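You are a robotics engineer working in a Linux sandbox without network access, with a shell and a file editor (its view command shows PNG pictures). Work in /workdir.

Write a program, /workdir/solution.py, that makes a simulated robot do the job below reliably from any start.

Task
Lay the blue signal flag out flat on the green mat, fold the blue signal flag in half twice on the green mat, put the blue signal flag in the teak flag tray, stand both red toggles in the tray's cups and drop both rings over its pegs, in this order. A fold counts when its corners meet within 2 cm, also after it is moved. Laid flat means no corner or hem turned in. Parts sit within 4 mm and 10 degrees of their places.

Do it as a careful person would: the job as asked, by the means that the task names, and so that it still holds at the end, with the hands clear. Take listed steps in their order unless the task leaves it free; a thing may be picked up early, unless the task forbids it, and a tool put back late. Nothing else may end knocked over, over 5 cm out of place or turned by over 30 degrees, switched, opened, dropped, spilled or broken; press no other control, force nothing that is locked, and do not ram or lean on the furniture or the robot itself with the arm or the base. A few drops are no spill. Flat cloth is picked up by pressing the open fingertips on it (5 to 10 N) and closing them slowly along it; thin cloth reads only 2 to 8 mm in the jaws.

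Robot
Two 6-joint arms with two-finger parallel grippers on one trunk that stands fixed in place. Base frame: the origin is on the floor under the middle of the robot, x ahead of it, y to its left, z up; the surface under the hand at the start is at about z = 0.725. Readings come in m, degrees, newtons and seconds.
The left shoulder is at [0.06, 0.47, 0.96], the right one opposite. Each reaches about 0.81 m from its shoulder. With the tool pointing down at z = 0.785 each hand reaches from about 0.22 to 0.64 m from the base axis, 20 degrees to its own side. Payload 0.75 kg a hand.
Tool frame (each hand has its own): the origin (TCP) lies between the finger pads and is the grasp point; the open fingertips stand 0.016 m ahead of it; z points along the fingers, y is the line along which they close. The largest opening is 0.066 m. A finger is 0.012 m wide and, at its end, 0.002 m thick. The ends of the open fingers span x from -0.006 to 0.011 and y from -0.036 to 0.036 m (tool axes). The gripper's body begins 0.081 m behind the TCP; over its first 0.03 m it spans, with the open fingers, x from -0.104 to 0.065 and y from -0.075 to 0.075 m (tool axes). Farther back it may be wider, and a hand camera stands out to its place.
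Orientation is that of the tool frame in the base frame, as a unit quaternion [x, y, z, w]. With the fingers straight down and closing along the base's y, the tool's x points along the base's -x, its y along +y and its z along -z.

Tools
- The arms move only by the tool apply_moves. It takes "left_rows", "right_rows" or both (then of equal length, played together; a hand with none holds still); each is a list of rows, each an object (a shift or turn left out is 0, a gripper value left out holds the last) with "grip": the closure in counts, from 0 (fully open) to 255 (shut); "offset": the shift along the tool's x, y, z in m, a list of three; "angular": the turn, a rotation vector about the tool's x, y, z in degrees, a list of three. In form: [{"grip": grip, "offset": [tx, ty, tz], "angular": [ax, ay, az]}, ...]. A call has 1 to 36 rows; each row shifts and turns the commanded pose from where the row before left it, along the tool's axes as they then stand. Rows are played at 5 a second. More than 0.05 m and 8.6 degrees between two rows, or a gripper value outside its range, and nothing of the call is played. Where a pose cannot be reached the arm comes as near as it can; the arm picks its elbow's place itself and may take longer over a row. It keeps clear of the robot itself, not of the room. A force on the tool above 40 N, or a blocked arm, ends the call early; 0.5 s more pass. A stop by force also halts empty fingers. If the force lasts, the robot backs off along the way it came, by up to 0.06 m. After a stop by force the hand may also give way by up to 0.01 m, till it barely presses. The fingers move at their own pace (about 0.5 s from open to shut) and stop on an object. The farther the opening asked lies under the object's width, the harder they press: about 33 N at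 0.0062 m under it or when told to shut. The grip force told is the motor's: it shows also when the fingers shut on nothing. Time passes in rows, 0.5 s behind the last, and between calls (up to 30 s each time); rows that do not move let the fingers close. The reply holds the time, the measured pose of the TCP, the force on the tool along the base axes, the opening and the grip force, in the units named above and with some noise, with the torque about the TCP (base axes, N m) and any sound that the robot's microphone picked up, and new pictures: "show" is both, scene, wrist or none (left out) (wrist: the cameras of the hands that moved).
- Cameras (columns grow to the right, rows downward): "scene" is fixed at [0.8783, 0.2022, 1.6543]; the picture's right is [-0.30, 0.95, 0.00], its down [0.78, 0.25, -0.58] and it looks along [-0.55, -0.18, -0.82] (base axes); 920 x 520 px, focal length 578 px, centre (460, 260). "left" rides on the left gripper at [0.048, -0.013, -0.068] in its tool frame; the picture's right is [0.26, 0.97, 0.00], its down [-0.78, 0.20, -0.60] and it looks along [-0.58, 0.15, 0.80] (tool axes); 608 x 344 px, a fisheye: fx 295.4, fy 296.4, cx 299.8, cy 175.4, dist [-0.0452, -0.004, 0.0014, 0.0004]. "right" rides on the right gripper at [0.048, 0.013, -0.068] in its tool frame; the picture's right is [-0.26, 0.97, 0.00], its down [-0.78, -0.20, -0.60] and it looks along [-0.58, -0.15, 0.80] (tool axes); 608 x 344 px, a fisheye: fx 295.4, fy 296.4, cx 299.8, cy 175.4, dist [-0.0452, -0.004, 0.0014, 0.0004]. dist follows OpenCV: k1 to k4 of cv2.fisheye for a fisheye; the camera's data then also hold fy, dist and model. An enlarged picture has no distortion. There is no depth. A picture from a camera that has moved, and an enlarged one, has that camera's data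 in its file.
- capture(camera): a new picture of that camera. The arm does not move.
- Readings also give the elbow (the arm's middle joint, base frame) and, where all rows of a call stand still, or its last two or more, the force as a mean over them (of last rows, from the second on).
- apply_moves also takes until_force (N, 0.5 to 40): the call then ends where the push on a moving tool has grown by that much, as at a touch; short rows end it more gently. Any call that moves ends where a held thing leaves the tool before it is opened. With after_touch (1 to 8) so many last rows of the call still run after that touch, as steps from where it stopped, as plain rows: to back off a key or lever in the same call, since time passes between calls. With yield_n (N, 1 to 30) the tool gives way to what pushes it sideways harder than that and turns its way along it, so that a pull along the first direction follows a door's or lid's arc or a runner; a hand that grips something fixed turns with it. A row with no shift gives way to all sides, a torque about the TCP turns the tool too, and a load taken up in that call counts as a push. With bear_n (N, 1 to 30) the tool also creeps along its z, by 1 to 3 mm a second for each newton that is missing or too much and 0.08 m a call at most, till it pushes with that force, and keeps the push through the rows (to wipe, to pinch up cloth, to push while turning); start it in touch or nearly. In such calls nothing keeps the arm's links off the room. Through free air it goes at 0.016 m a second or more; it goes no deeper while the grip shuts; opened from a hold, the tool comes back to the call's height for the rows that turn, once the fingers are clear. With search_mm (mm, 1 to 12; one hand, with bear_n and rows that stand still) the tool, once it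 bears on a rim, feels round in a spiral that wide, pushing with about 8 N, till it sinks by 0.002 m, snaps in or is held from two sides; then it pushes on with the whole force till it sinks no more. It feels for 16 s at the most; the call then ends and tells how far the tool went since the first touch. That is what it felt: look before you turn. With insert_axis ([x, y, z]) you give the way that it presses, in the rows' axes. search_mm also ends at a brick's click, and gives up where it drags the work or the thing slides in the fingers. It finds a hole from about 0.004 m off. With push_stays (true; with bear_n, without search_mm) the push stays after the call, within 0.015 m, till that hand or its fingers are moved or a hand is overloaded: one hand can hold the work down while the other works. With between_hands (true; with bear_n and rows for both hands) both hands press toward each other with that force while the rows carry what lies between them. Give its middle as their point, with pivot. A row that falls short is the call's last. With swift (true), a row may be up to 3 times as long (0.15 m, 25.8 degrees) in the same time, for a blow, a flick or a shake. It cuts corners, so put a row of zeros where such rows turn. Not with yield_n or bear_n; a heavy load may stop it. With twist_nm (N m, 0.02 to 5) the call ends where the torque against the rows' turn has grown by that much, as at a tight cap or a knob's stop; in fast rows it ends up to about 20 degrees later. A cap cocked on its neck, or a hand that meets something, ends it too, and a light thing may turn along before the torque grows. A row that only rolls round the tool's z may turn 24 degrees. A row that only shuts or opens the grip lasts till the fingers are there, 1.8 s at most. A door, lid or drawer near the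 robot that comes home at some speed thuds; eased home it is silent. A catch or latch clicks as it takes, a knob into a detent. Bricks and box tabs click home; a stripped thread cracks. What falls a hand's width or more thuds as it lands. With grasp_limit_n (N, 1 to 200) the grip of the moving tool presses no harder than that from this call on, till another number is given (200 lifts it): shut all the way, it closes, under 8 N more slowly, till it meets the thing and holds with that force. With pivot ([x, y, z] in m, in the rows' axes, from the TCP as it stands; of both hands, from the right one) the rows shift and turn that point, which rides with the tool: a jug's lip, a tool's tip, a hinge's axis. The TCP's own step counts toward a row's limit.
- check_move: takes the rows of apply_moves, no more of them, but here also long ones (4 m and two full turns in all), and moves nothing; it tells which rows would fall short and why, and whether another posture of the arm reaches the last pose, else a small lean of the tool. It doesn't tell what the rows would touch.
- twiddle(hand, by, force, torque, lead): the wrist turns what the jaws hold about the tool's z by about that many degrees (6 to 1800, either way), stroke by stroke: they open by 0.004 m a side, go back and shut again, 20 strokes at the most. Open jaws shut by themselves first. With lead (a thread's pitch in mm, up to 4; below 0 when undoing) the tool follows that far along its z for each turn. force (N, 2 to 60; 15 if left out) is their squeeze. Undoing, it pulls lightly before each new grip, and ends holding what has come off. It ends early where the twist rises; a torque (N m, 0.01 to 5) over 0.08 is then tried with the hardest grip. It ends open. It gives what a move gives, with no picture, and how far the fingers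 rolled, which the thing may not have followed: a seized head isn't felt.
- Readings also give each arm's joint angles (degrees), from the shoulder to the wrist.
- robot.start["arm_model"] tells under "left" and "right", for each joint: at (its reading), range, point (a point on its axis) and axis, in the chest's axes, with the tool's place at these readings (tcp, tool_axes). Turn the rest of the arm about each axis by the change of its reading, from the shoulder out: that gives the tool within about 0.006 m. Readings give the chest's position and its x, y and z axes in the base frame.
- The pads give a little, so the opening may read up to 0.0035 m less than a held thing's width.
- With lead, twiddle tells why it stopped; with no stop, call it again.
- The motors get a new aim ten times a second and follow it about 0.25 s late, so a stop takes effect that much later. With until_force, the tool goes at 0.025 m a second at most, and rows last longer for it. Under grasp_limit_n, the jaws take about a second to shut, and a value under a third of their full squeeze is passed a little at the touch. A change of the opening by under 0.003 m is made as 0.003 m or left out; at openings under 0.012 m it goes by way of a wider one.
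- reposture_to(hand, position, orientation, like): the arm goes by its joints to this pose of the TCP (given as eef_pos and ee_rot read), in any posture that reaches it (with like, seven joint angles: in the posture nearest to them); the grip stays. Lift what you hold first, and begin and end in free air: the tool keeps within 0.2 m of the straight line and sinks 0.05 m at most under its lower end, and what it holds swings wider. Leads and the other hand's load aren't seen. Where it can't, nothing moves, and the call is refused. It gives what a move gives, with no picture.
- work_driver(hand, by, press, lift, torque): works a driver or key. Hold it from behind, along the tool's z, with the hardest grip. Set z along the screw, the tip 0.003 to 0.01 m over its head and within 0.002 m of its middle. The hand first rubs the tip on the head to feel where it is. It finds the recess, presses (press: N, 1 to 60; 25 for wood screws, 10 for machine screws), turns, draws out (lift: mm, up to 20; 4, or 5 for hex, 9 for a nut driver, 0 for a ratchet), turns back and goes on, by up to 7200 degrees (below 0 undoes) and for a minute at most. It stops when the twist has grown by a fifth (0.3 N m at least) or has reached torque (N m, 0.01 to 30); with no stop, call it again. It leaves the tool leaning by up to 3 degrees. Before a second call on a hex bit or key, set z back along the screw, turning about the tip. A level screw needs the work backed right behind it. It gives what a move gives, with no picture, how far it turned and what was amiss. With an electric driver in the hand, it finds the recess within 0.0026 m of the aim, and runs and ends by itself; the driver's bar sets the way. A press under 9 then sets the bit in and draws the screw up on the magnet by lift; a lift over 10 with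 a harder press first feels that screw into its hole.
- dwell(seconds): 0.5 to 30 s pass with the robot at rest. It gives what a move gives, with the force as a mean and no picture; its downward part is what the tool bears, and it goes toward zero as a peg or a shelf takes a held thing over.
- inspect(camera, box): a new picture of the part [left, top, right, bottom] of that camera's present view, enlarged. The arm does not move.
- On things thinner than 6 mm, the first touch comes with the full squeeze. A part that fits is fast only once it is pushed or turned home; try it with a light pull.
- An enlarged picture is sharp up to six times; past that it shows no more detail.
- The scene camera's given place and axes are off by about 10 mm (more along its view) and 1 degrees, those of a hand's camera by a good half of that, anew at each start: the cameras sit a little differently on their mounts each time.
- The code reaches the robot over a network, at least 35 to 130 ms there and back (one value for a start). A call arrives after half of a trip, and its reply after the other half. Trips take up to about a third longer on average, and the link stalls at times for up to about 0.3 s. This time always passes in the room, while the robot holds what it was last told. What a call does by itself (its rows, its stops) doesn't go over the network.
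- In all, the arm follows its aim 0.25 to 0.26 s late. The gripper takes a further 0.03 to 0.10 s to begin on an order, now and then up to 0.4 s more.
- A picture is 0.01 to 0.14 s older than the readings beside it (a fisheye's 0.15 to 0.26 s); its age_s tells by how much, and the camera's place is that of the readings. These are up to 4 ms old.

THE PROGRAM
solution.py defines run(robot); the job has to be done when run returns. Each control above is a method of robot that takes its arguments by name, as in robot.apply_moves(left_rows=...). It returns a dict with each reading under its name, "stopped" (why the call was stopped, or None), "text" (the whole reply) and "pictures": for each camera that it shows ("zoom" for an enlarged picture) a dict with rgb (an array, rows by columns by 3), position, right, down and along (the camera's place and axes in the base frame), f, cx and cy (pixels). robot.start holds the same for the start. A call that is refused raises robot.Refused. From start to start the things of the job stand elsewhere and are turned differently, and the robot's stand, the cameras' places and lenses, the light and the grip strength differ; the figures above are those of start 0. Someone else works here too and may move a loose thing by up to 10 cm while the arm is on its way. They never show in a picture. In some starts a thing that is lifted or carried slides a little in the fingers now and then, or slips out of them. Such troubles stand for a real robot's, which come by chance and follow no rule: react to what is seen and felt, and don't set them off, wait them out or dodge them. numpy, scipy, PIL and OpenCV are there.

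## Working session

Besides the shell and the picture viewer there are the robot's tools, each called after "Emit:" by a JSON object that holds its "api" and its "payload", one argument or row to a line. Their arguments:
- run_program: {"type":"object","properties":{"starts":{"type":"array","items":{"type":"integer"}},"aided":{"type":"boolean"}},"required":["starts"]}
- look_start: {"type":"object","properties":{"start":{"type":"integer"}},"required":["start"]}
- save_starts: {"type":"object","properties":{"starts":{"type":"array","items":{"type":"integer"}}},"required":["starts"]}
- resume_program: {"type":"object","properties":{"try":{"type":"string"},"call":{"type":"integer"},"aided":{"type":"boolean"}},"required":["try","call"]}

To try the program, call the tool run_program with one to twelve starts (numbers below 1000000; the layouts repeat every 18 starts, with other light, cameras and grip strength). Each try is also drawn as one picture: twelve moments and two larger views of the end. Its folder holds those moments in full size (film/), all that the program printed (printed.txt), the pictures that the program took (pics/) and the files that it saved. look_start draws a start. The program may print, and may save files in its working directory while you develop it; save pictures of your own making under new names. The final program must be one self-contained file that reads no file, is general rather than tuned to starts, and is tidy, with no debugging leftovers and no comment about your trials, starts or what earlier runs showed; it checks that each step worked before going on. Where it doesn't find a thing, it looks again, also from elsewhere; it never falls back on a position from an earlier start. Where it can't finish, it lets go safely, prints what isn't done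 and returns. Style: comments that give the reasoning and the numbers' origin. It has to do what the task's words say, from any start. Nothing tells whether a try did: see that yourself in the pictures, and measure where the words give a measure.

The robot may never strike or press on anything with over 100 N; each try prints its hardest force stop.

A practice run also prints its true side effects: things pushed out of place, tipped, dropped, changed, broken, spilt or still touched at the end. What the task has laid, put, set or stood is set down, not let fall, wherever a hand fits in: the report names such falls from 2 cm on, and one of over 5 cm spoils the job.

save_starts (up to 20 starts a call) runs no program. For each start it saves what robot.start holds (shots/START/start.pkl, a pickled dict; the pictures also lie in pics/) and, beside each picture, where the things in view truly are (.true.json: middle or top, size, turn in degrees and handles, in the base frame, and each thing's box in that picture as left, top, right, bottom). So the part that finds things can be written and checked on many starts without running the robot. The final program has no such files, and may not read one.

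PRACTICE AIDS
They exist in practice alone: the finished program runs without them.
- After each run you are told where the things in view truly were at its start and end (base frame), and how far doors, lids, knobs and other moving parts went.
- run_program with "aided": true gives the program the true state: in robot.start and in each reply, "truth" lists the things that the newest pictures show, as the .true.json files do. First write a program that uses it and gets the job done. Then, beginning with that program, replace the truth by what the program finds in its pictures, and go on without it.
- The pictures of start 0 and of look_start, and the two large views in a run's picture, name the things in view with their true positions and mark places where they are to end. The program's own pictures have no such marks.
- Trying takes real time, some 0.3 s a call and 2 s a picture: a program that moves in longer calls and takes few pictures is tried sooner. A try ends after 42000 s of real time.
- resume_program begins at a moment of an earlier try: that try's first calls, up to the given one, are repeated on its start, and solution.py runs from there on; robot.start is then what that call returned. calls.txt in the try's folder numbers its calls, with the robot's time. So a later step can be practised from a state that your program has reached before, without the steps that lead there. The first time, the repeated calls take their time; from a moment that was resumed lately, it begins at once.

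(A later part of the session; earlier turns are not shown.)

Emit:
{"api": "run_program", "payload": {
  "starts": [216,217,218,219,220,221,222,223,224,228,230,232],
  "aided": true
}}

```text
start 216: the program ran to its end; ended at 161 s after 104 calls; force stops 0; side effects: none; picture: runs/027_start216/film.png
truly, at the start (base frame, m): blue signal flag middle [0.416, 0.02, 0.732], its own corners [[0.277, 0.141, 0.725], [0.268, -0.113, 0.736], [0.568, -0.105, 0.725], [0.572, 0.09, 0.727]], 63% lying open; green mat top [0.415, 0.005, 0.725], turned -90.0 degrees; teak flag tray inside top [0.408, -0.359, 0.731], turned -66.0 degrees; teak flag tray middle [0.385, -0.369, 0.741], turned -66.0 degrees; flag toggle middle [0.268, 0.445, 0.747], turned 27.0 degrees; halyard ring middle [0.282, 0.4, 0.735], turned -65.0 degrees; flag toggle middle [0.329, 0.341, 0.756], turned -42.0 degrees; halyard ring middle [0.374, 0.336, 0.737], turned -177.0 degrees; toggle board middle [0.314, 0.325, 0.733], turned -98.0 degrees
truly, at the end (base frame, m): blue signal flag middle [0.401, -0.383, 0.739], its own corners [[0.339, -0.29, 0.731], [0.37, -0.431, 0.735], [0.338, -0.292, 0.743], [0.356, -0.289, 0.734]], 23% lying open; green mat top [0.415, 0.005, 0.725], turned -90.0 degrees; teak flag tray inside top [0.422, -0.374, 0.731], turned -66.0 degrees; teak flag tray middle [0.399, -0.384, 0.741], turned -66.0 degrees; flag toggle middle [0.268, 0.445, 0.747], turned 27.0 degrees; halyard ring middle [0.282, 0.4, 0.735], turned -65.0 degrees; flag toggle middle [0.329, 0.341, 0.756], turned -42.0 degrees; halyard ring middle [0.374, 0.336, 0.737], turned -177.0 degrees; toggle board middle [0.314, 0.325, 0.733], turned -98.0 degrees

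start 217: the program ran to its end; ended at 92 s after 52 calls; force stops 0; side effects: none; picture: runs/027_start217/film.png
truly, at the start (base frame, m): blue signal flag middle [0.466, -0.03, 0.732], its own corners [[0.327, 0.091, 0.725], [0.318, -0.163, 0.736], [0.618, -0.155, 0.725], [0.622, 0.04, 0.727]], 63% lying open; green mat top [0.465, -0.045, 0.725], turned -90.0 degrees; teak flag tray inside top [0.512, -0.373, 0.731], turned -96.0 degrees; teak flag tray middle [0.487, -0.371, 0.741], turned -96.0 degrees; flag toggle middle [0.302, 0.32, 0.734], turned 84.0 degrees; halyard ring middle [0.382, 0.382, 0.728], turned -20.0 degrees; flag toggle middle [0.498, 0.3, 0.734], turned -92.0 degrees; halyard ring middle [0.351, 0.215, 0.737], turned 100.0 degrees; toggle board middle [0.394, 0.277, 0.733], turned -94.0 degrees
truly, at the end (base frame, m): blue signal flag middle [0.443, -0.008, 0.727], its own corners [[0.287, 0.174, 0.725], [0.304, -0.199, 0.736], [0.569, -0.191, 0.729], [0.561, 0.176, 0.728]], 94% lying open; green mat top [0.465, -0.045, 0.725], turned -90.0 degrees; teak flag tray inside top [0.515, -0.375, 0.731], turned -96.0 degrees; teak flag tray middle [0.49, -0.372, 0.741], turned -96.0 degrees; flag toggle middle [0.302, 0.32, 0.734], turned 84.0 degrees; halyard ring middle [0.382, 0.382, 0.728], turned -20.0 degrees; flag toggle middle [0.498, 0.3, 0.734], turned -92.0 degrees; halyard ring middle [0.351, 0.215, 0.737], turned 100.0 degrees; toggle board middle [0.394, 0.277, 0.733], turned -94.0 degrees
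TROUBLE the flag slipped from a hand during the first fold

start 218: the program ran to its end; ended at 121 s after 80 calls; force stops 0; side effects: none; picture: runs/027_start218/film.png
truly, at the start (base frame, m): blue signal flag middle [0.416, 0.07, 0.732], its own corners [[0.277, 0.191, 0.725], [0.268, -0.063, 0.736], [0.568, -0.055, 0.725], [0.572, 0.14, 0.727]], 63% lying open; green mat top [0.415, 0.055, 0.725], turned -90.0 degrees; teak flag tray inside top [0.47, -0.278, 0.731], turned -106.0 degrees; teak flag tray middle [0.446, -0.271, 0.741], turned -106.0 degrees; flag toggle middle [0.272, 0.475, 0.747], turned -56.0 degrees; halyard ring middle [0.261, 0.421, 0.728], turned -168.0 degrees; flag toggle middle [0.381, 0.326, 0.756], turned -105.0 degrees; halyard ring middle [0.289, 0.363, 0.737], turned -153.0 degrees; toggle board middle [0.35, 0.385, 0.733], turned -90.0 degrees
truly, at the end (base frame, m): blue signal flag middle [0.327, 0.047, 0.729], its own corners [[0.281, 0.232, 0.725], [0.277, -0.144, 0.732], [0.272, -0.134, 0.733], [0.287, 0.234, 0.74]], 43% lying open; green mat top [0.415, 0.055, 0.725], turned -90.0 degrees; teak flag tray inside top [0.474, -0.281, 0.731], turned -107.0 degrees; teak flag tray middle [0.45, -0.273, 0.741], turned -107.0 degrees; flag toggle middle [0.272, 0.475, 0.747], turned -56.0 degrees; halyard ring middle [0.261, 0.421, 0.728], turned -168.0 degrees; flag toggle middle [0.381, 0.326, 0.756], turned -105.0 degrees; halyard ring middle [0.289, 0.363, 0.737], turned -153.0 degrees; toggle board middle [0.35, 0.385, 0.733], turned -90.0 degrees
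TROUBLE the corners of the first fold are not where they were laid

start 219: the program ran to its end; ended at 99 s after 67 calls; force stops 0; side effects: none; picture: runs/027_start219/film.png
truly, at the start (base frame, m): blue signal flag middle [0.416, -0.03, 0.732], its own corners [[0.277, 0.091, 0.725], [0.268, -0.163, 0.736], [0.568, -0.155, 0.725], [0.572, 0.04, 0.727]], 63% lying open; green mat top [0.415, -0.045, 0.725], turned -90.0 degrees; teak flag tray inside top [0.394, -0.436, 0.731], turned -101.0 degrees; teak flag tray middle [0.369, -0.431, 0.741], turned -101.0 degrees; flag toggle middle [0.297, 0.31, 0.734], turned -86.0 degrees; halyard ring middle [0.353, 0.386, 0.728], turned -95.0 degrees; flag toggle middle [0.429, 0.309, 0.756], turned 125.0 degrees; halyard ring middle [0.327, 0.241, 0.737], turned 90.0 degrees; toggle board middle [0.389, 0.27, 0.733], turned -91.0 degrees
truly, at the end (base frame, m): blue signal flag middle [0.405, -0.018, 0.727], its own corners [[0.271, 0.166, 0.725], [0.276, -0.207, 0.738], [0.542, -0.2, 0.725], [0.531, 0.169, 0.737]], 88% lying open; green mat top [0.415, -0.045, 0.725], turned -90.0 degrees; teak flag tray inside top [0.399, -0.439, 0.731], turned -103.0 degrees; teak flag tray middle [0.375, -0.433, 0.741], turned -103.0 degrees; flag toggle middle [0.297, 0.31, 0.734], turned -86.0 degrees; halyard ring middle [0.353, 0.386, 0.728], turned -95.0 degrees; flag toggle middle [0.429, 0.309, 0.756], turned 125.0 degrees; halyard ring middle [0.327, 0.241, 0.737], turned 90.0 degrees; toggle board middle [0.389, 0.27, 0.733], turned -91.0 degrees
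TROUBLE the flag does not lie flat

start 220: the program ran to its end; ended at 137 s after 94 calls; force stops 0; side effects: none; picture: runs/027_start220/film.png
truly, at the start (base frame, m): blue signal flag middle [0.416, -0.03, 0.732], its own corners [[0.277, 0.091, 0.725], [0.268, -0.163, 0.736], [0.568, -0.155, 0.725], [0.572, 0.04, 0.727]], 63% lying open; green mat top [0.415, -0.045, 0.725], turned -90.0 degrees; teak flag tray inside top [0.422, -0.342, 0.731], turned -88.0 degrees; teak flag tray middle [0.397, -0.343, 0.741], turned -88.0 degrees; flag toggle middle [0.364, 0.338, 0.756], turned -177.0 degrees; halyard ring middle [0.373, 0.386, 0.728], turned -152.0 degrees; flag toggle middle [0.33, 0.276, 0.756], turned 63.0 degrees; halyard ring middle [0.31, 0.213, 0.737], turned 137.0 degrees; toggle board middle [0.345, 0.278, 0.733], turned -84.0 degrees
truly, at the end (base frame, m): blue signal flag middle [0.315, -0.022, 0.728], its own corners [[0.252, 0.163, 0.725], [0.283, -0.207, 0.726], [0.279, -0.211, 0.73], [0.261, 0.157, 0.732]], 45% lying open; green mat top [0.415, -0.045, 0.725], turned -90.0 degrees; teak flag tray inside top [0.428, -0.337, 0.731], turned -88.0 degrees; teak flag tray middle [0.404, -0.338, 0.741], turned -88.0 degrees; flag toggle middle [0.364, 0.338, 0.756], turned -177.0 degrees; halyard ring middle [0.373, 0.386, 0.728], turned -152.0 degrees; flag toggle middle [0.33, 0.276, 0.756], turned 63.0 degrees; halyard ring middle [0.31, 0.213, 0.737], turned 137.0 degrees; toggle board middle [0.345, 0.278, 0.733], turned -84.0 degrees
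TROUBLE a place is out of reach

start 221: the program ran to its end; ended at 190 s after 119 calls; force stops 0; side effects: none; picture: runs/027_start221/film.png
truly, at the start (base frame, m): blue signal flag middle [0.416, -0.03, 0.732], its own corners [[0.277, 0.091, 0.725], [0.268, -0.163, 0.736], [0.568, -0.155, 0.725], [0.572, 0.04, 0.727]], 63% lying open; green mat top [0.415, -0.045, 0.725], turned -90.0 degrees; teak flag tray inside top [0.41, -0.312, 0.731], turned -85.0 degrees; teak flag tray middle [0.385, -0.314, 0.741], turned -85.0 degrees; flag toggle middle [0.276, 0.396, 0.747], turned 141.0 degrees; halyard ring middle [0.334, 0.378, 0.728], turned -102.0 degrees; flag toggle middle [0.368, 0.281, 0.756], turned 175.0 degrees; halyard ring middle [0.416, 0.356, 0.734], turned -18.0 degrees; toggle board middle [0.35, 0.285, 0.733], turned -90.0 degrees
truly, at the end (base frame, m): blue signal flag middle [0.315, -0.077, 0.732], its own corners [[0.289, 0.019, 0.725], [0.237, -0.122, 0.725], [0.265, 0.01, 0.749], [0.3, 0.006, 0.727]], 25% lying open; green mat top [0.415, -0.045, 0.725], turned -90.0 degrees; teak flag tray inside top [0.414, -0.315, 0.731], turned -86.0 degrees; teak flag tray middle [0.389, -0.316, 0.741], turned -86.0 degrees; flag toggle middle [0.276, 0.396, 0.747], turned 141.0 degrees; halyard ring middle [0.334, 0.378, 0.728], turned -102.0 degrees; flag toggle middle [0.368, 0.281, 0.756], turned 175.0 degrees; halyard ring middle [0.416, 0.356, 0.734], turned -18.0 degrees; toggle board middle [0.35, 0.285, 0.733], turned -90.0 degrees
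TROUBLE the folded flag does not come up

start 222: the program ran to its end; ended at 100 s after 66 calls; force stops 0; side effects: none; picture: runs/027_start222/film.png
truly, at the start (base frame, m): blue signal flag middle [0.416, -0.03, 0.732], its own corners [[0.277, 0.091, 0.725], [0.268, -0.163, 0.736], [0.568, -0.155, 0.725], [0.572, 0.04, 0.727]], 63% lying open; green mat top [0.415, -0.045, 0.725], turned -90.0 degrees; teak flag tray inside top [0.438, -0.355, 0.731], turned -107.0 degrees; teak flag tray middle [0.414, -0.348, 0.741], turned -107.0 degrees; flag toggle middle [0.255, 0.336, 0.734], turned 96.0 degrees; halyard ring middle [0.384, 0.367, 0.728], turned 154.0 degrees; flag toggle middle [0.446, 0.286, 0.734], turned 96.0 degrees; halyard ring middle [0.39, 0.223, 0.737], turned 133.0 degrees; toggle board middle [0.35, 0.285, 0.733], turned -90.0 degrees
truly, at the end (base frame, m): blue signal flag middle [0.401, -0.019, 0.728], its own corners [[0.261, 0.16, 0.725], [0.273, -0.194, 0.759], [0.549, -0.197, 0.725], [0.518, 0.175, 0.736]], 89% lying open; green mat top [0.415, -0.045, 0.725], turned -90.0 degrees; teak flag tray inside top [0.437, -0.355, 0.731], turned -108.0 degrees; teak flag tray middle [0.413, -0.348, 0.741], turned -108.0 degrees; flag toggle middle [0.255, 0.336, 0.734], turned 96.0 degrees; halyard ring middle [0.384, 0.367, 0.728], turned 154.0 degrees; flag toggle middle [0.446, 0.286, 0.734], turned 96.0 degrees; halyard ring middle [0.39, 0.223, 0.737], turned 133.0 degrees; toggle board middle [0.35, 0.285, 0.733], turned -90.0 degrees
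TROUBLE the flag does not lie flat

start 223: the program ran to its end; ended at 52 s after 29 calls; force stops 0; side effects: none; picture: runs/027_start223/film.png
truly, at the start (base frame, m): blue signal flag middle [0.416, 0.07, 0.733], its own corners [[0.277, 0.192, 0.725], [0.267, -0.061, 0.735], [0.565, -0.05, 0.743], [0.572, 0.14, 0.727]], 62% lying open; green mat top [0.415, 0.055, 0.725], turned -90.0 degrees; teak flag tray inside top [0.468, -0.207, 0.731], turned -70.0 degrees; teak flag tray middle [0.445, -0.216, 0.741], turned -70.0 degrees; flag toggle middle [0.323, 0.516, 0.747], turned -12.0 degrees; halyard ring middle [0.268, 0.481, 0.728], turned -68.0 degrees; flag toggle middle [0.355, 0.326, 0.756], turned 142.0 degrees; halyard ring middle [0.403, 0.383, 0.737], turned -159.0 degrees; toggle board middle [0.352, 0.358, 0.733], turned -88.0 degrees
truly, at the end (base frame, m): blue signal flag middle [0.416, 0.07, 0.733], its own corners [[0.277, 0.192, 0.725], [0.268, -0.061, 0.736], [0.567, -0.049, 0.729], [0.572, 0.14, 0.727]], 62% lying open; green mat top [0.415, 0.055, 0.725], turned -90.0 degrees; teak flag tray inside top [0.462, -0.208, 0.731], turned -69.0 degrees; teak flag tray middle [0.439, -0.217, 0.741], turned -69.0 degrees; flag toggle middle [0.323, 0.516, 0.747], turned -12.0 degrees; halyard ring middle [0.268, 0.481, 0.728], turned -68.0 degrees; flag toggle middle [0.355, 0.326, 0.756], turned 142.0 degrees; halyard ring middle [0.403, 0.383, 0.737], turned -159.0 degrees; toggle board middle [0.352, 0.358, 0.733], turned -88.0 degrees
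TROUBLE a place is out of reach

start 224: the program ran to its end; ended at 119 s after 76 calls; force stops 0; side effects: none; picture: runs/027_start224/film.png
truly, at the start (base frame, m): blue signal flag middle [0.416, -0.03, 0.732], its own corners [[0.277, 0.091, 0.725], [0.268, -0.163, 0.736], [0.568, -0.155, 0.725], [0.572, 0.04, 0.727]], 63% lying open; green mat top [0.415, -0.045, 0.725], turned -90.0 degrees; teak flag tray inside top [0.459, -0.347, 0.731], turned -100.0 degrees; teak flag tray middle [0.434, -0.343, 0.741], turned -100.0 degrees; flag toggle middle [0.34, 0.346, 0.756], turned -167.0 degrees; halyard ring middle [0.254, 0.368, 0.728], turned -29.0 degrees; flag toggle middle [0.36, 0.224, 0.756], turned -50.0 degrees; halyard ring middle [0.286, 0.218, 0.735], turned -90.0 degrees; toggle board middle [0.35, 0.285, 0.733], turned -90.0 degrees
truly, at the end (base frame, m): blue signal flag middle [0.333, -0.014, 0.728], its own corners [[0.295, 0.175, 0.725], [0.281, -0.201, 0.733], [0.271, -0.191, 0.735], [0.28, 0.164, 0.725]], 44% lying open; green mat top [0.415, -0.045, 0.725], turned -90.0 degrees; teak flag tray inside top [0.466, -0.352, 0.731], turned -101.0 degrees; teak flag tray middle [0.442, -0.347, 0.741], turned -101.0 degrees; flag toggle middle [0.34, 0.346, 0.756], turned -167.0 degrees; halyard ring middle [0.254, 0.368, 0.728], turned -29.0 degrees; flag toggle middle [0.36, 0.224, 0.756], turned -50.0 degrees; halyard ring middle [0.286, 0.218, 0.735], turned -90.0 degrees; toggle board middle [0.35, 0.285, 0.733], turned -90.0 degrees
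TROUBLE the corners of the first fold are not where they were laid

start 228: the program ran to its end; ended at 32 s after 13 calls; force stops 0; side effects: none; picture: runs/027_start228/film.png
truly, at the start (base frame, m): blue signal flag middle [0.416, 0.12, 0.732], its own corners [[0.277, 0.241, 0.725], [0.268, -0.013, 0.736], [0.568, -0.005, 0.725], [0.572, 0.19, 0.727]], 63% lying open; green mat top [0.415, 0.105, 0.725], turned -90.0 degrees; teak flag tray inside top [0.432, -0.278, 0.731], turned -93.0 degrees; teak flag tray middle [0.407, -0.277, 0.741], turned -93.0 degrees; flag toggle middle [0.259, 0.498, 0.747], turned 37.0 degrees; halyard ring middle [0.362, 0.527, 0.728], turned -75.0 degrees; flag toggle middle [0.326, 0.372, 0.756], turned 173.0 degrees; halyard ring middle [0.32, 0.439, 0.737], turned 144.0 degrees; toggle board middle [0.35, 0.435, 0.733], turned -90.0 degrees
truly, at the end (base frame, m): blue signal flag middle [0.416, 0.12, 0.732], its own corners [[0.277, 0.241, 0.725], [0.268, -0.013, 0.736], [0.568, -0.005, 0.725], [0.572, 0.19, 0.727]], 63% lying open; green mat top [0.415, 0.105, 0.725], turned -90.0 degrees; teak flag tray inside top [0.432, -0.278, 0.731], turned -93.0 degrees; teak flag tray middle [0.407, -0.277, 0.741], turned -93.0 degrees; flag toggle middle [0.259, 0.498, 0.747], turned 37.0 degrees; halyard ring middle [0.362, 0.527, 0.728], turned -75.0 degrees; flag toggle middle [0.326, 0.372, 0.756], turned 173.0 degrees; halyard ring middle [0.32, 0.439, 0.737], turned 144.0 degrees; toggle board middle [0.35, 0.435, 0.733], turned -90.0 degrees
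TROUBLE the tray is not to be found

start 230: the program ran to its end; ended at 42 s after 20 calls; force stops 0; side effects: none; picture: runs/027_start230/film.png
truly, at the start (base frame, m): blue signal flag middle [0.466, -0.08, 0.732], its own corners [[0.327, 0.041, 0.725], [0.318, -0.213, 0.736], [0.618, -0.205, 0.725], [0.622, -0.01, 0.727]], 63% lying open; green mat top [0.465, -0.095, 0.725], turned -90.0 degrees; teak flag tray inside top [0.493, -0.411, 0.731], turned -72.0 degrees; teak flag tray middle [0.469, -0.418, 0.741], turned -72.0 degrees; flag toggle middle [0.437, 0.36, 0.747], turned -60.0 degrees; halyard ring middle [0.351, 0.316, 0.728], turned 21.0 degrees; flag toggle middle [0.305, 0.219, 0.734], turned 82.0 degrees; halyard ring middle [0.39, 0.246, 0.741], turned 167.0 degrees; toggle board middle [0.4, 0.235, 0.733], turned -90.0 degrees
truly, at the end (base frame, m): blue signal flag middle [0.466, -0.08, 0.732], its own corners [[0.327, 0.041, 0.725], [0.318, -0.213, 0.736], [0.618, -0.205, 0.725], [0.622, -0.01, 0.727]], 63% lying open; green mat top [0.465, -0.095, 0.725], turned -90.0 degrees; teak flag tray inside top [0.494, -0.432, 0.731], turned -73.0 degrees; teak flag tray middle [0.47, -0.439, 0.741], turned -73.0 degrees; flag toggle middle [0.437, 0.36, 0.747], turned -60.0 degrees; halyard ring middle [0.351, 0.316, 0.728], turned 21.0 degrees; flag toggle middle [0.305, 0.219, 0.734], turned 82.0 degrees; halyard ring middle [0.39, 0.246, 0.741], turned 167.0 degrees; toggle board middle [0.4, 0.235, 0.733], turned -90.0 degrees
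TROUBLE a place is out of reach

start 232: the program ran to its end; ended at 107 s after 68 calls; force stops 0; side effects: none; picture: runs/027_start232/film.png
truly, at the start (base frame, m): blue signal flag middle [0.416, 0.12, 0.732], its own corners [[0.277, 0.241, 0.725], [0.268, -0.013, 0.736], [0.568, -0.005, 0.725], [0.572, 0.19, 0.727]], 63% lying open; green mat top [0.415, 0.105, 0.725], turned -90.0 degrees; teak flag tray inside top [0.39, -0.242, 0.731], turned -84.0 degrees; teak flag tray middle [0.365, -0.245, 0.741], turned -84.0 degrees; flag toggle middle [0.323, 0.539, 0.747], turned 119.0 degrees; halyard ring middle [0.299, 0.465, 0.742], turned 133.0 degrees; flag toggle middle [0.326, 0.34, 0.734], turned 2.0 degrees; halyard ring middle [0.318, 0.403, 0.744], turned -90.0 degrees; toggle board middle [0.35, 0.435, 0.733], turned -90.0 degrees
truly, at the end (base frame, m): blue signal flag middle [0.391, 0.063, 0.727], its own corners [[0.258, 0.256, 0.725], [0.253, -0.118, 0.736], [0.522, -0.117, 0.725], [0.538, 0.242, 0.735]], 93% lying open; green mat top [0.415, 0.105, 0.725], turned -90.0 degrees; teak flag tray inside top [0.392, -0.245, 0.731], turned -85.0 degrees; teak flag tray middle [0.367, -0.247, 0.741], turned -85.0 degrees; flag toggle middle [0.323, 0.539, 0.747], turned 119.0 degrees; halyard ring middle [0.299, 0.465, 0.742], turned 133.0 degrees; flag toggle middle [0.326, 0.34, 0.734], turned 2.0 degrees; halyard ring middle [0.318, 0.403, 0.744], turned -90.0 degrees; toggle board middle [0.35, 0.435, 0.733], turned -90.0 degrees
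TROUBLE the flag does not lie flat
TROUBLE the tray is not to be found
```

```bash
cd /workdir; cat runs/027_start216/log.txt | cut -c1-230
```

```text
mode {'short': 0.018, 'height': 0.015, 'dip': 0.0003, 'fast': False, 'pull': 0.002, 'lead': 0.011, 'carry': 0.055, 'tilt2': 20}
   places [0.27   0.0213] [0.27   0.0213] [0.4202 0.0063 0.007 ]
   V tray t25 [391, -369] 24.2 err [1, -1] 0.2
   A wall     t30 r [ 455.2 -473.1   13.8] w5.9 F [2.6 1.2 9.3] 
   A slid     t31 r [ 470.  -488.    12.8] w5.9 F [-6.   1.4  2.5] 
   V tray t35 [405, -384] 24.1 err [1, -1] 0.1
   V outer [1, -3] [-2, 2] [-1, 2] [1, 4]
   V exact [-24, 5] [0, 2] [2, 1] [13, 31]
S flat=False t38 C [[282,142,0],[273,-112,11],[573,-104,0],[577,91,2]] d03 299 d12 300 MAX 381 open 0.63 top 0.755 
   V outer [1, -2] [-3, 4] [0, 2] [7, -4]
   V exact [-1, -1] [0, 2] [2, -1] None
S flat=False t53 C [[273,206,0],[273,-167,15],[571,-169,0],[571,188,15]] d03 299 d12 298 MAX 479 open 0.99 top 0.747 
   V outer [1, -2] [-3, 3] [0, 1] [6, -2]
   V exact [1, -1] [-1, 1] [2, -1] [-2, 8]
S flat=True t64 C [[274,202,0],[277,-165,15],[567,-166,0],[566,201,13]] d03 292 d12 290 MAX 470 open 0.97 top 0.74 
S FLAT     t64 C [[274,202,0],[277,-165,15],[567,-166,0],[566,201,13]] d03 292 d12 290 MAX 470 open 0.97 top 0.74 
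   V far None None [2, 1] [-2, 9]
     stroke l -0.91 z-0.8 F15 w36.7 | r 0.66 z-0.6 F16 w36.4 | 
     stroke l -0.77 z-0.8 F17 w29.7 | r 0.57 z-0.7 F17 w31.1 | 
     stroke l -0.71 z-0.9 F18 w24.5 | r 0.58 z-0.7 F17 w22.7 | 
     stroke l -0.64 z-0.7 F15 w17.1 | r 0.20 z-0.6 F11 w16.4 | 
     stroke l -0.64 z-0.6 F16 w1.8 | r 0.21 z-0.6 F14 w2.4 | 
S 1shut    t82 l[553,199,-1]w1.8 r[556,-149,-1]w2.4 C [[291,204,0],[295,-163,16],[556,-168,4],[552,208,1]] d03 261 d12 261 MAX 457 open 0.89 top 0.741 
S 1arc     t86 l[381,194,106]w1.8 r[381,-151,104]w1.8 C [[289,204,0],[300,-166,12],[378,-169,107],[381,205,106]] d03 140 d12 123 MAX 398 open 0.46 top 0.839 
   V near [0, -1] [0, 2]
S 1arc     t88 l[327,198,50]w1.8 r[331,-150,50]w1.8 C [[290,207,0],[298,-164,12],[329,-168,53],[327,209,50]] d03 62 d12 52 MAX 381 open 0.46 top 0.783 
   V near [-1, -1] [0, 5]
S 1laid    t90 l[308,201,17]w1.8 r[317,-147,16]w1.8 C [[286,213,0],[297,-166,5],[315,-165,18],[308,212,16]] d03 27 d12 22 MAX 380 open 0.46 top 0.75 
S open     t91 l[312,208,15]w11.5 r[321,-151,15]w11.9 C [[286,213,0],[297,-163,10],[314,-160,18],[313,207,9]] d03 29 d12 19 MAX 376 open 0.46 top 0.747 
S 1free    t93 l[276,204,50]w11.5 r[285,-152,52]w11.9 C [[286,213,0],[297,-166,2],[303,-161,3],[302,209,5]] d03 17 d12 8 MAX 379 open 0.46 top 0.746 
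   V upper l [7, 1] true [15, 1] corner err [1, -3]
   V upper r [6, 4] true [5, 3] corner err [1, 1]
S FOLD1    t94 C [[286,213,0],[297,-166,2],[303,-161,3],[302,209,5]] d03 17 d12 8 MAX 379 open 0.46 top 0.746 
     stroke l -0.11 z1.2 F13 w66.1 | 
     stroke l -0.12 z1.3 F13 w58.1 | 
     stroke l -0.13 z1.2 F13 w39.2 | 
S 2ruck    t108 l[339,-115,1]w39.2 r[348,-173,48]w38.8 C [[287,212,0],[311,-161,0],[312,-155,1],[303,207,5]] d03 17 d12 6 MAX 374 open 0.44 top 0.746 
S 2in      t112 r[342,-130,16]w38.8 C [[287,212,0],[312,-160,0],[312,-155,2],[303,207,5]] d03 17 d12 5 MAX 373 open 0.44 top 0.746 
S 2shut    t114 r[345,-137,9]w1.4 C [[287,212,0],[310,-160,0],[311,-154,1],[303,207,5]] d03 17 d12 6 MAX 373 open 0.44 top 0.747 
S 2drag    t122 r[346,-229,180]w1.4 C [[301,36,0],[274,-276,46],[305,-263,176],[316,30,5]] d03 17 d12 134 MAX 347 open 0.34 top 0.918 
S 2arc     t124 r[339,-100,142]w1.4 C [[300,34,0],[305,-173,7],[286,-92,150],[315,29,5]] d03 17 d12 165 MAX 207 open 0.28 top 0.881 
   V end [11, -14]
S 2arc     t126 r[337,-16,63]w1.4 C [[300,34,0],[305,-160,16],[285,-11,69],[315,29,5]] d03 17 d12 159 MAX 195 open 0.26 top 0.801 
   V end [11, -14]
S 2laid    t128 r[338,9,16]w1.4 C [[300,35,0],[297,-139,8],[291,19,29],[314,29,5]] d03 16 d12 160 MAX 174 open 0.25 top 0.789 
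S open     t129 r[336,2,8]w12.6 C [[299,33,0],[292,-133,3],[293,21,16],[314,28,4]] d03 16 d12 155 MAX 166 open 0.26 top 0.773 
S 2free    t131 r[335,33,54]w12.6 C [[299,33,0],[292,-133,3],[293,21,15],[314,28,4]] d03 16 d12 154 MAX 166 open 0.26 top 0.773 
S FOLD2    t133 C [[299,33,0],[292,-133,3],[293,21,15],[314,28,4]] d03 16 d12 154 MAX 166 open 0.26 top 0.773 
   edge [ 0.3864 -0.1665  0.725 ] [0.3114 0.02   0.725 ]
     stroke r -0.20 z1.8 F10 w44.1 | 
     stroke r 0.61 z1.7 F14 w2.8 | 
S 3shut    t148 r[384,-155,2]w2.8 C [[307,14,0],[296,-149,8],[302,5,12],[322,8,1]] d03 16 d12 154 MAX 164 open 0.22 top 0.787 
S 3in      t154 r[457,-439,17]w1.8 C [[344,-290,6],[378,-428,10],[343,-290,17],[361,-288,7]] d03 17 d12 143 MAX 143 open 0.22 top 0.773 
S TRAY     t157 r[346,-387,181]w66.1 C [[344,-289,6],[375,-430,10],[343,-291,18],[361,-288,9]] d03 17 d12 143 MAX 144 open 0.23 top 0.772 
```

```bash
cd /workdir; for s in 216 217 218 219 220 221 222 223 224 228 230 232; do cp runs/027_start$s/cal.pkl dev/cal/$s.pkl; done; for s in 217 219 222 223 228 230 232; do echo == $s; grep -v stroke runs/027_start$s/log.txt | cut -c1-200; done
```

```text
== 217
mode {'short': 0.014, 'height': 0.015, 'dip': 0.0003, 'fast': True, 'pull': 0.002, 'lead': 0.011, 'carry': 0.055, 'tilt2': 20}
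   places [ 0.28   -0.0089] [ 0.28   -0.0089] [ 0.4614 -0.0439  0.006 ]
   V tray t26 [482, -369] -5.6 err [-2, 1] 0.4
   A wall     t31 r [ 491.  -492.8   15.3] w5.6 F [-1.7  0.   4.6] 
   A slid     t32 r [ 489.  -535.1   15. ] w5.9 F [-3.7  2.1 -1.9] 
   V tray t36 [480, -412] -5.4 err [-2, 0] 0.6
   V outer [0, -3] [-1, 2] [-1, 3] [-1, 3]
   V exact [-26, 4] [1, 2] [2, 1] None
S flat=False t40 C [[323,92,0],[314,-162,11],[614,-154,0],[618,41,2]] d03 299 d12 300 MAX 381 open 0.63 top 0.755 
   V outer [0, -4] [-1, 3] [0, 2] [5, -2]
   V exact [-2, -2] [0, 2] [2, 1] [-2, 5]
S flat=True t55 C [[279,179,0],[279,-196,11],[579,-198,0],[577,174,11]] d03 298 d12 300 MAX 482 open 1.0 top 0.737 
S FLAT     t55 C [[279,179,0],[279,-196,11],[579,-198,0],[577,174,11]] d03 298 d12 300 MAX 482 open 1.0 top 0.737 
   V far None None [1, 0] [-3, 5]
S 1shut    t72 l[562,164,0]w1.7 r[567,-183,0]w3.4 C [[293,179,0],[293,-196,11],[570,-199,0],[562,171,2]] d03 269 d12 277 MAX 469 open 0.96 top 0.736 
S 1arc     t75 l[543,167,31]w1.7 r[550,-184,33]w0.0 C [[283,175,0],[300,-198,11],[565,-190,4],[544,174,32]] d03 263 d12 265 MAX 461 open 0.94 top 0.763 stopped in row 4 (right hand): the held thing le
TROUBLE the flag slipped from a hand during the first fold
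   V tray t82 [480, -412] -5.5 err [-2, 0] 0.5
   A wall     t87 r [ 477.5 -533.7    8.3] w5.6 F [-0.3 -0.2  4. ] 
   A slid     t88 r [ 480.7 -494.     8.7] w5.9 F [-0.3 -1.6 -5.1] 
   V tray t92 [486, -371] -6.2 err [-1, 0] -0.2
== 219
mode {'short': 0.018, 'height': 0.02, 'dip': 0.0003, 'fast': True, 'pull': 0.002, 'lead': 0.011, 'carry': 0.055, 'tilt2': 20}
   places [ 0.265  -0.0202] [ 0.265  -0.0202] [ 0.4061 -0.0452  0.0077]
   V tray t26 [359, -432] -11.3 err [-2, 0] -0.3
   A wall     t30 r [ 353.8 -553.5   14.5] w5.6 F [ 0.9 -1.8  5.6] 
   A slid     t32 r [ 390.5 -559.6   14.7] w5.9 F [-4.5  1.4 -1.2] 
   V tray t36 [393, -437] -10.2 err [-3, 0] -0.2
   V outer [-4, -27] [-1, 1] [0, 3] [0, 4]
   V exact None [1, 1] [3, 2] None
S flat=False t39 C [[268,91,0],[259,-163,11],[559,-155,0],[563,40,2]] d03 299 d12 300 MAX 381 open 0.63 top 0.755 
   V outer [1, -3] [-1, 1] [1, 2] [6, -3]
   V exact [0, 0] [0, 1] [4, 2] None
S flat=False t53 C [[271,169,0],[267,-197,11],[549,-199,0],[552,155,17]] d03 282 d12 282 MAX 461 open 0.93 top 0.747 
   V outer [-1, -4] [0, 3] [2, 2] [7, -2]
   V exact [-3, -3] [2, 4] [4, 0] [-2, 7]
S flat=False t63 C [[288,170,0],[275,-201,14],[544,-207,0],[547,163,14]] d03 259 d12 269 MAX 456 open 0.89 top 0.744 
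   V outer [1, -5] [0, 3] [0, 2] [3, -2]
   V exact [-2, -4] [1, 4] [3, 0] [-1, 7]
S flat=False t74 C [[266,161,0],[266,-209,15],[536,-207,0],[524,165,11]] d03 258 d12 270 MAX 456 open 0.9 top 0.744 
   V outer [1, -19] [-1, 2] [1, 2] [3, -2]
   V exact None [1, 2] [4, 0] [-4, 6]
S flat=False t84 C [[262,166,0],[267,-207,13],[533,-200,0],[522,169,12]] d03 260 d12 266 MAX 455 open 0.88 top 0.74 
TROUBLE the flag does not lie flat
   V tray t90 [393, -437] -10.4 err [-4, 1] -0.4
   A wall     t94 r [ 379.3 -558.1   12.4] w5.6 F [0.8 0.9 7.8] 
   A slid     t96 r [ 342.9 -552.1   12. ] w5.9 F [ 3.7 -0.8 -5.4] 
   V tray t99 [364, -433] -13.5 err [-2, 1] -0.5
== 222
mode {'short': 0.018, 'height': 0.02, 'dip': 0.0003, 'fast': False, 'pull': 0.002, 'lead': 0.011, 'carry': 0.09, 'tilt2': 20}
   places [ 0.265  -0.0216] [ 0.265  -0.0216] [ 0.415  -0.0466 -0.0051]
   V tray t24 [409, -348] -17.3 err [-5, 2] -0.3
   A wall     t29 r [ 390.6 -471.7   12.4] w5.7 F [-1.6 -0.2  3.2] 
   A slid     t31 r [ 387.9 -569.5   13.4] w5.7 F [-3.6  1.4 -1.1] 
   V tray t36 [405, -448] -16.7 err [-4, 1] -0.7
   V outer [-3, -26] [-3, 4] [-2, 1] [1, 1]
   V exact [-33, 5] [-1, 4] [1, -1] [14, 29]
S flat=False t39 C [[277,89,0],[268,-165,11],[568,-157,0],[572,38,2]] d03 299 d12 300 MAX 381 open 0.63 top 0.755 
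   V outer [1, -2] [-2, 5] [-1, 1] [8, -4]
   V exact [3, 1] [-1, 4] [1, -1] [-4, 8]
S flat=False t51 C [[281,174,0],[267,-192,11],[554,-191,0],[548,166,14]] d03 267 d12 287 MAX 456 open 0.91 top 0.747 
   V outer [2, -2] [-4, 6] [-3, 0] [6, -4]
   V exact [1, 0] [-2, 4] [0, -2] [-4, 4]
S flat=False t62 C [[269,162,0],[278,-208,15],[557,-195,0],[529,176,12]] d03 261 d12 280 MAX 459 open 0.91 top 0.74 
   V outer [2, -1] [-5, 5] [-2, 0] [4, -3]
   V exact [1, 1] [-3, 4] [1, -3] [-1, 5]
S flat=False t73 C [[263,154,0],[269,-215,15],[547,-204,0],[520,168,11]] d03 258 d12 279 MAX 458 open 0.92 top 0.74 
   V outer [3, -2] [-5, 5] [-2, 0] [5, -4]
   V exact [2, 1] [-3, 3] [1, -2] [-2, 5]
S flat=False t83 C [[261,158,0],[272,-213,15],[549,-199,0],[518,173,11]] d03 258 d12 278 MAX 459 open 0.91 top 0.74 
TROUBLE the flag does not lie flat
   V tray t89 [405, -448] -16.8 err [-4, 1] -0.8
   A wall     t93 r [ 386.7 -570.    15.9] w5.7 F [-2.  -0.4  2.4] 
   A slid     t96 r [ 387.4 -470.    15.6] w5.7 F [-2.7 -1.4 -3.5] 
   V tray t100 [409, -347] -18.4 err [-4, 3] -0.4
== 223
mode {'short': 0.014, 'height': 0.02, 'dip': 0.0003, 'fast': True, 'pull': 0.002, 'lead': 0.011, 'carry': 0.09, 'tilt2': 20}
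   places [0.255  0.0527] [0.255  0.0527] [ 0.4162  0.0527 -0.0074]
   V tray t25 [441, -218] 20.0 err [-5, 0] 0.0
   A wall     t29 r [ 497.  -328.6   12.2] w5.6 F [1.1 1.5 7.8] 
   A slid     t32 r [ 495.  -444.     9.8] w5.8 F [ 6.   1.9 -4.4] 
   V tray t35 [441, -335] 19.9 err [-6, -1] -0.1
TROUBLE a place is out of reach
   V tray t41 [440, -334] 20.1 err [-6, -1] 0.1
   A wall     t45 r [ 494.5 -443.8   11.2] w5.6 F [2.7 0.5 5. ] 
   A slid     t48 r [ 492.1 -330.    10.8] w5.8 F [-5.1 -2.9 -1.8] 
   V tray t52 [436, -219] 20.5 err [-4, 0] -0.5
== 228
mode {'short': 0.018, 'height': 0.015, 'dip': 0.0003, 'fast': False, 'pull': 0.002, 'lead': 0.011, 'carry': 0.055, 'tilt2': 20}
   places [0.255  0.0731] [0.255  0.0531] [0.4131 0.1081 0.0109]
TROUBLE the tray is not to be found
== 230
mode {'short': 0.018, 'height': 0.02, 'dip': 0.0003, 'fast': False, 'pull': 0.002, 'lead': 0.011, 'carry': 0.055, 'tilt2': 10}
   places [ 0.28   -0.0576] [ 0.255  -0.0376] [ 0.464  -0.0926  0.009 ]
   V tray t27 [468, -416] 18.2 err [0, -1] 0.2
   A wall     t32 r [ 522.  -522.8   14.3] w5.8 F [-4.9 -0.4  2.5] 
   A slid     t33 r [ 524.9 -550.    14.1] w5.8 F [-5.7  2.1  1.9] 
   V tray t38 [470, -439] 18.3 err [1, -2] 1.3
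TROUBLE a place is out of reach
== 232
mode {'short': 0.014, 'height': 0.015, 'dip': 0.0003, 'fast': False, 'pull': 0.002, 'lead': 0.011, 'carry': 0.09, 'tilt2': 20}
   places [0.255  0.0711] [0.255  0.0511] [0.4166 0.1061 0.0067]
   V tray t27 [366, -241] 6.1 err [0, 3] 0.1
   A wall     t31 r [ 398.3 -360.4   14. ] w5.8 F [-0.3  0.2  7. ] 
   A slid     t34 r [ 421.5 -459.6   14.6] w5.9 F [-4.5  0.4  0.3] 
   V tray t37 [388, -344] 7.1 err [1, 2] 1.1
   V outer [-1, -4] [1, 7] [1, 10] [-1, 3]
   V exact [-25, 3] [3, 7] [4, 8] None
S flat=False t41 C [[279,242,0],[270,-12,11],[570,-4,0],[574,191,2]] d03 299 d12 300 MAX 381 open 0.63 top 0.755 
   V outer [-1, -2] [0, 8] [2, 5] [5, -3]
   V exact [-3, -3] [2, 9] [2, 6] [0, 5]
S flat=False t54 C [[268,251,0],[270,-113,14],[554,-125,0],[550,249,13]] d03 282 d12 285 MAX 472 open 0.96 top 0.743 
   V outer [0, -2] [1, 8] [1, 7] [3, -2]
   V exact [-3, -3] [2, 9] [4, 6] None
S flat=False t65 C [[258,252,0],[266,-118,13],[538,-126,0],[539,249,12]] d03 281 d12 272 MAX 470 open 0.94 top 0.743 
   V outer [-3, -3] [1, 9] [1, 6] [1, -1]
   V exact [-5, -3] [2, 10] [4, 5] [-3, 5]
S flat=False t76 C [[256,263,0],[255,-108,13],[527,-122,0],[537,254,10]] d03 281 d12 273 MAX 471 open 0.95 top 0.743 
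   V outer [-1, -3] [0, 7] [2, 8] [2, -3]
   V exact [-3, -3] [1, 11] [4, 4] None
S flat=False t88 C [[260,257,0],[255,-118,10],[526,-131,0],[540,243,10]] d03 281 d12 271 MAX 470 open 0.95 top 0.738 
TROUBLE the flag does not lie flat
   V tray t94 [388, -344] 7.0 err [0, 2] 1.0
   A wall     t98 r [ 413.1 -463.8   11.1] w5.7 F [ 3.8 -0.3  6.5] 
   A slid     t101 r [ 389.9 -363.2   10.8] w5.8 F [-1.4 -0.8 -4.6] 
TROUBLE the tray is not to be found
```

```bash
cd /workdir; ls runs/027_start219 runs/027_start219/film; cat runs/027_start219/calls.txt | cut -c1-150 | sed -n 14,45p; python3 dev/mont.py 4 480 runs/027_start219/s0[3-9]*.jpg runs/027_start219/s10*.jpg; cat dev/mont.py
```

```text
runs/027_start219:
cal.pkl
calls.txt
film
film.png
log.txt
pics
printed.txt
s01_trayr.jpg
s02_trayr.jpg
s03_sidesl.jpg
s04_sidesr.jpg
s05_sidesl.jpg
s06_sidesr.jpg
s07_sidesl.jpg
s08_sidesr.jpg
s09_sidesl.jpg
s10_sidesr.jpg
s11_sidesl.jpg
s12_sidesr.jpg
s13_trayr.jpg
s14_trayr.jpg
solution.py
views.pkl

runs/027_start219/film:
00_0s.png
01_13s.png
02_23s.png
03_33s.png
04_36s.png
05_48s.png
06_54s.png
07_65s.png
08_77s.png
09_88s.png
10_95s.png
11_99s.png
14 31.7 s apply_moves
15 33.1 s apply_moves
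16 33.1 s capture
17 35.6 s apply_moves
18 35.7 s capture
19 39.1 s apply_moves
20 40.7 s apply_moves
21 41.5 s apply_moves
22 42.4 s apply_moves
23 43.2 s apply_moves
24 44.3 s apply_moves
25 45.5 s apply_moves
26 48.4 s apply_moves
27 49.5 s apply_moves
28 50.9 s apply_moves
29 52.7 s apply_moves
30 54.2 s apply_moves
31 55.0 s apply_moves
32 56.0 s apply_moves
33 57.0 s apply_moves
34 58.1 s apply_moves
35 58.9 s apply_moves
36 59.8 s apply_moves
37 61.2 s apply_moves
38 63.0 s apply_moves
39 64.5 s apply_moves
40 65.5 s apply_moves
41 66.4 s apply_moves
42 67.4 s apply_moves
43 68.5 s apply_moves
44 69.5 s apply_moves
45 70.4 s apply_moves
import sys, cv2, numpy as np
def mont(ims, cols=2, w=None, out='/workdir/dev/m.png', labels=None):
    ims=[cv2.imread(i) if isinstance(i,str) else i for i in ims]
    w=w or max(i.shape[1] for i in ims)
    ims=[cv2.resize(i,(w,int(i.shape[0]*w/i.shape[1])),interpolation=cv2.INTER_AREA if w<i.shape[1] else cv2.INTER_CUBIC) for i in ims]
    if labels:
        for i,l in zip(ims,labels): cv2.putText(i,str(l),(4,16),0,0.5,(0,0,0),3); cv2.putText(i,str(l),(4,16),0,0.5,(0,255,255),1)
    rows=[]
    for k in range(0,len(ims),cols):
        r=ims[k:k+cols]; h=max(i.shape[0] for i in r)
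        r=[np.pad(i,((0,h-i.shape[0]),(0,0),(0,0))) for i in r]
        r+= [np.zeros_like(r[0])]*(cols-len(r))
        rows.append(np.hstack(r))
    cv2.imwrite(out,np.vstack(rows))
if __name__=='__main__':
    import os
    mont(sys.argv[3:],int(sys.argv[1]),int(sys.argv[2]),labels=[os.path.basename(a)[:-4] for a in sys.argv[3:]])
```

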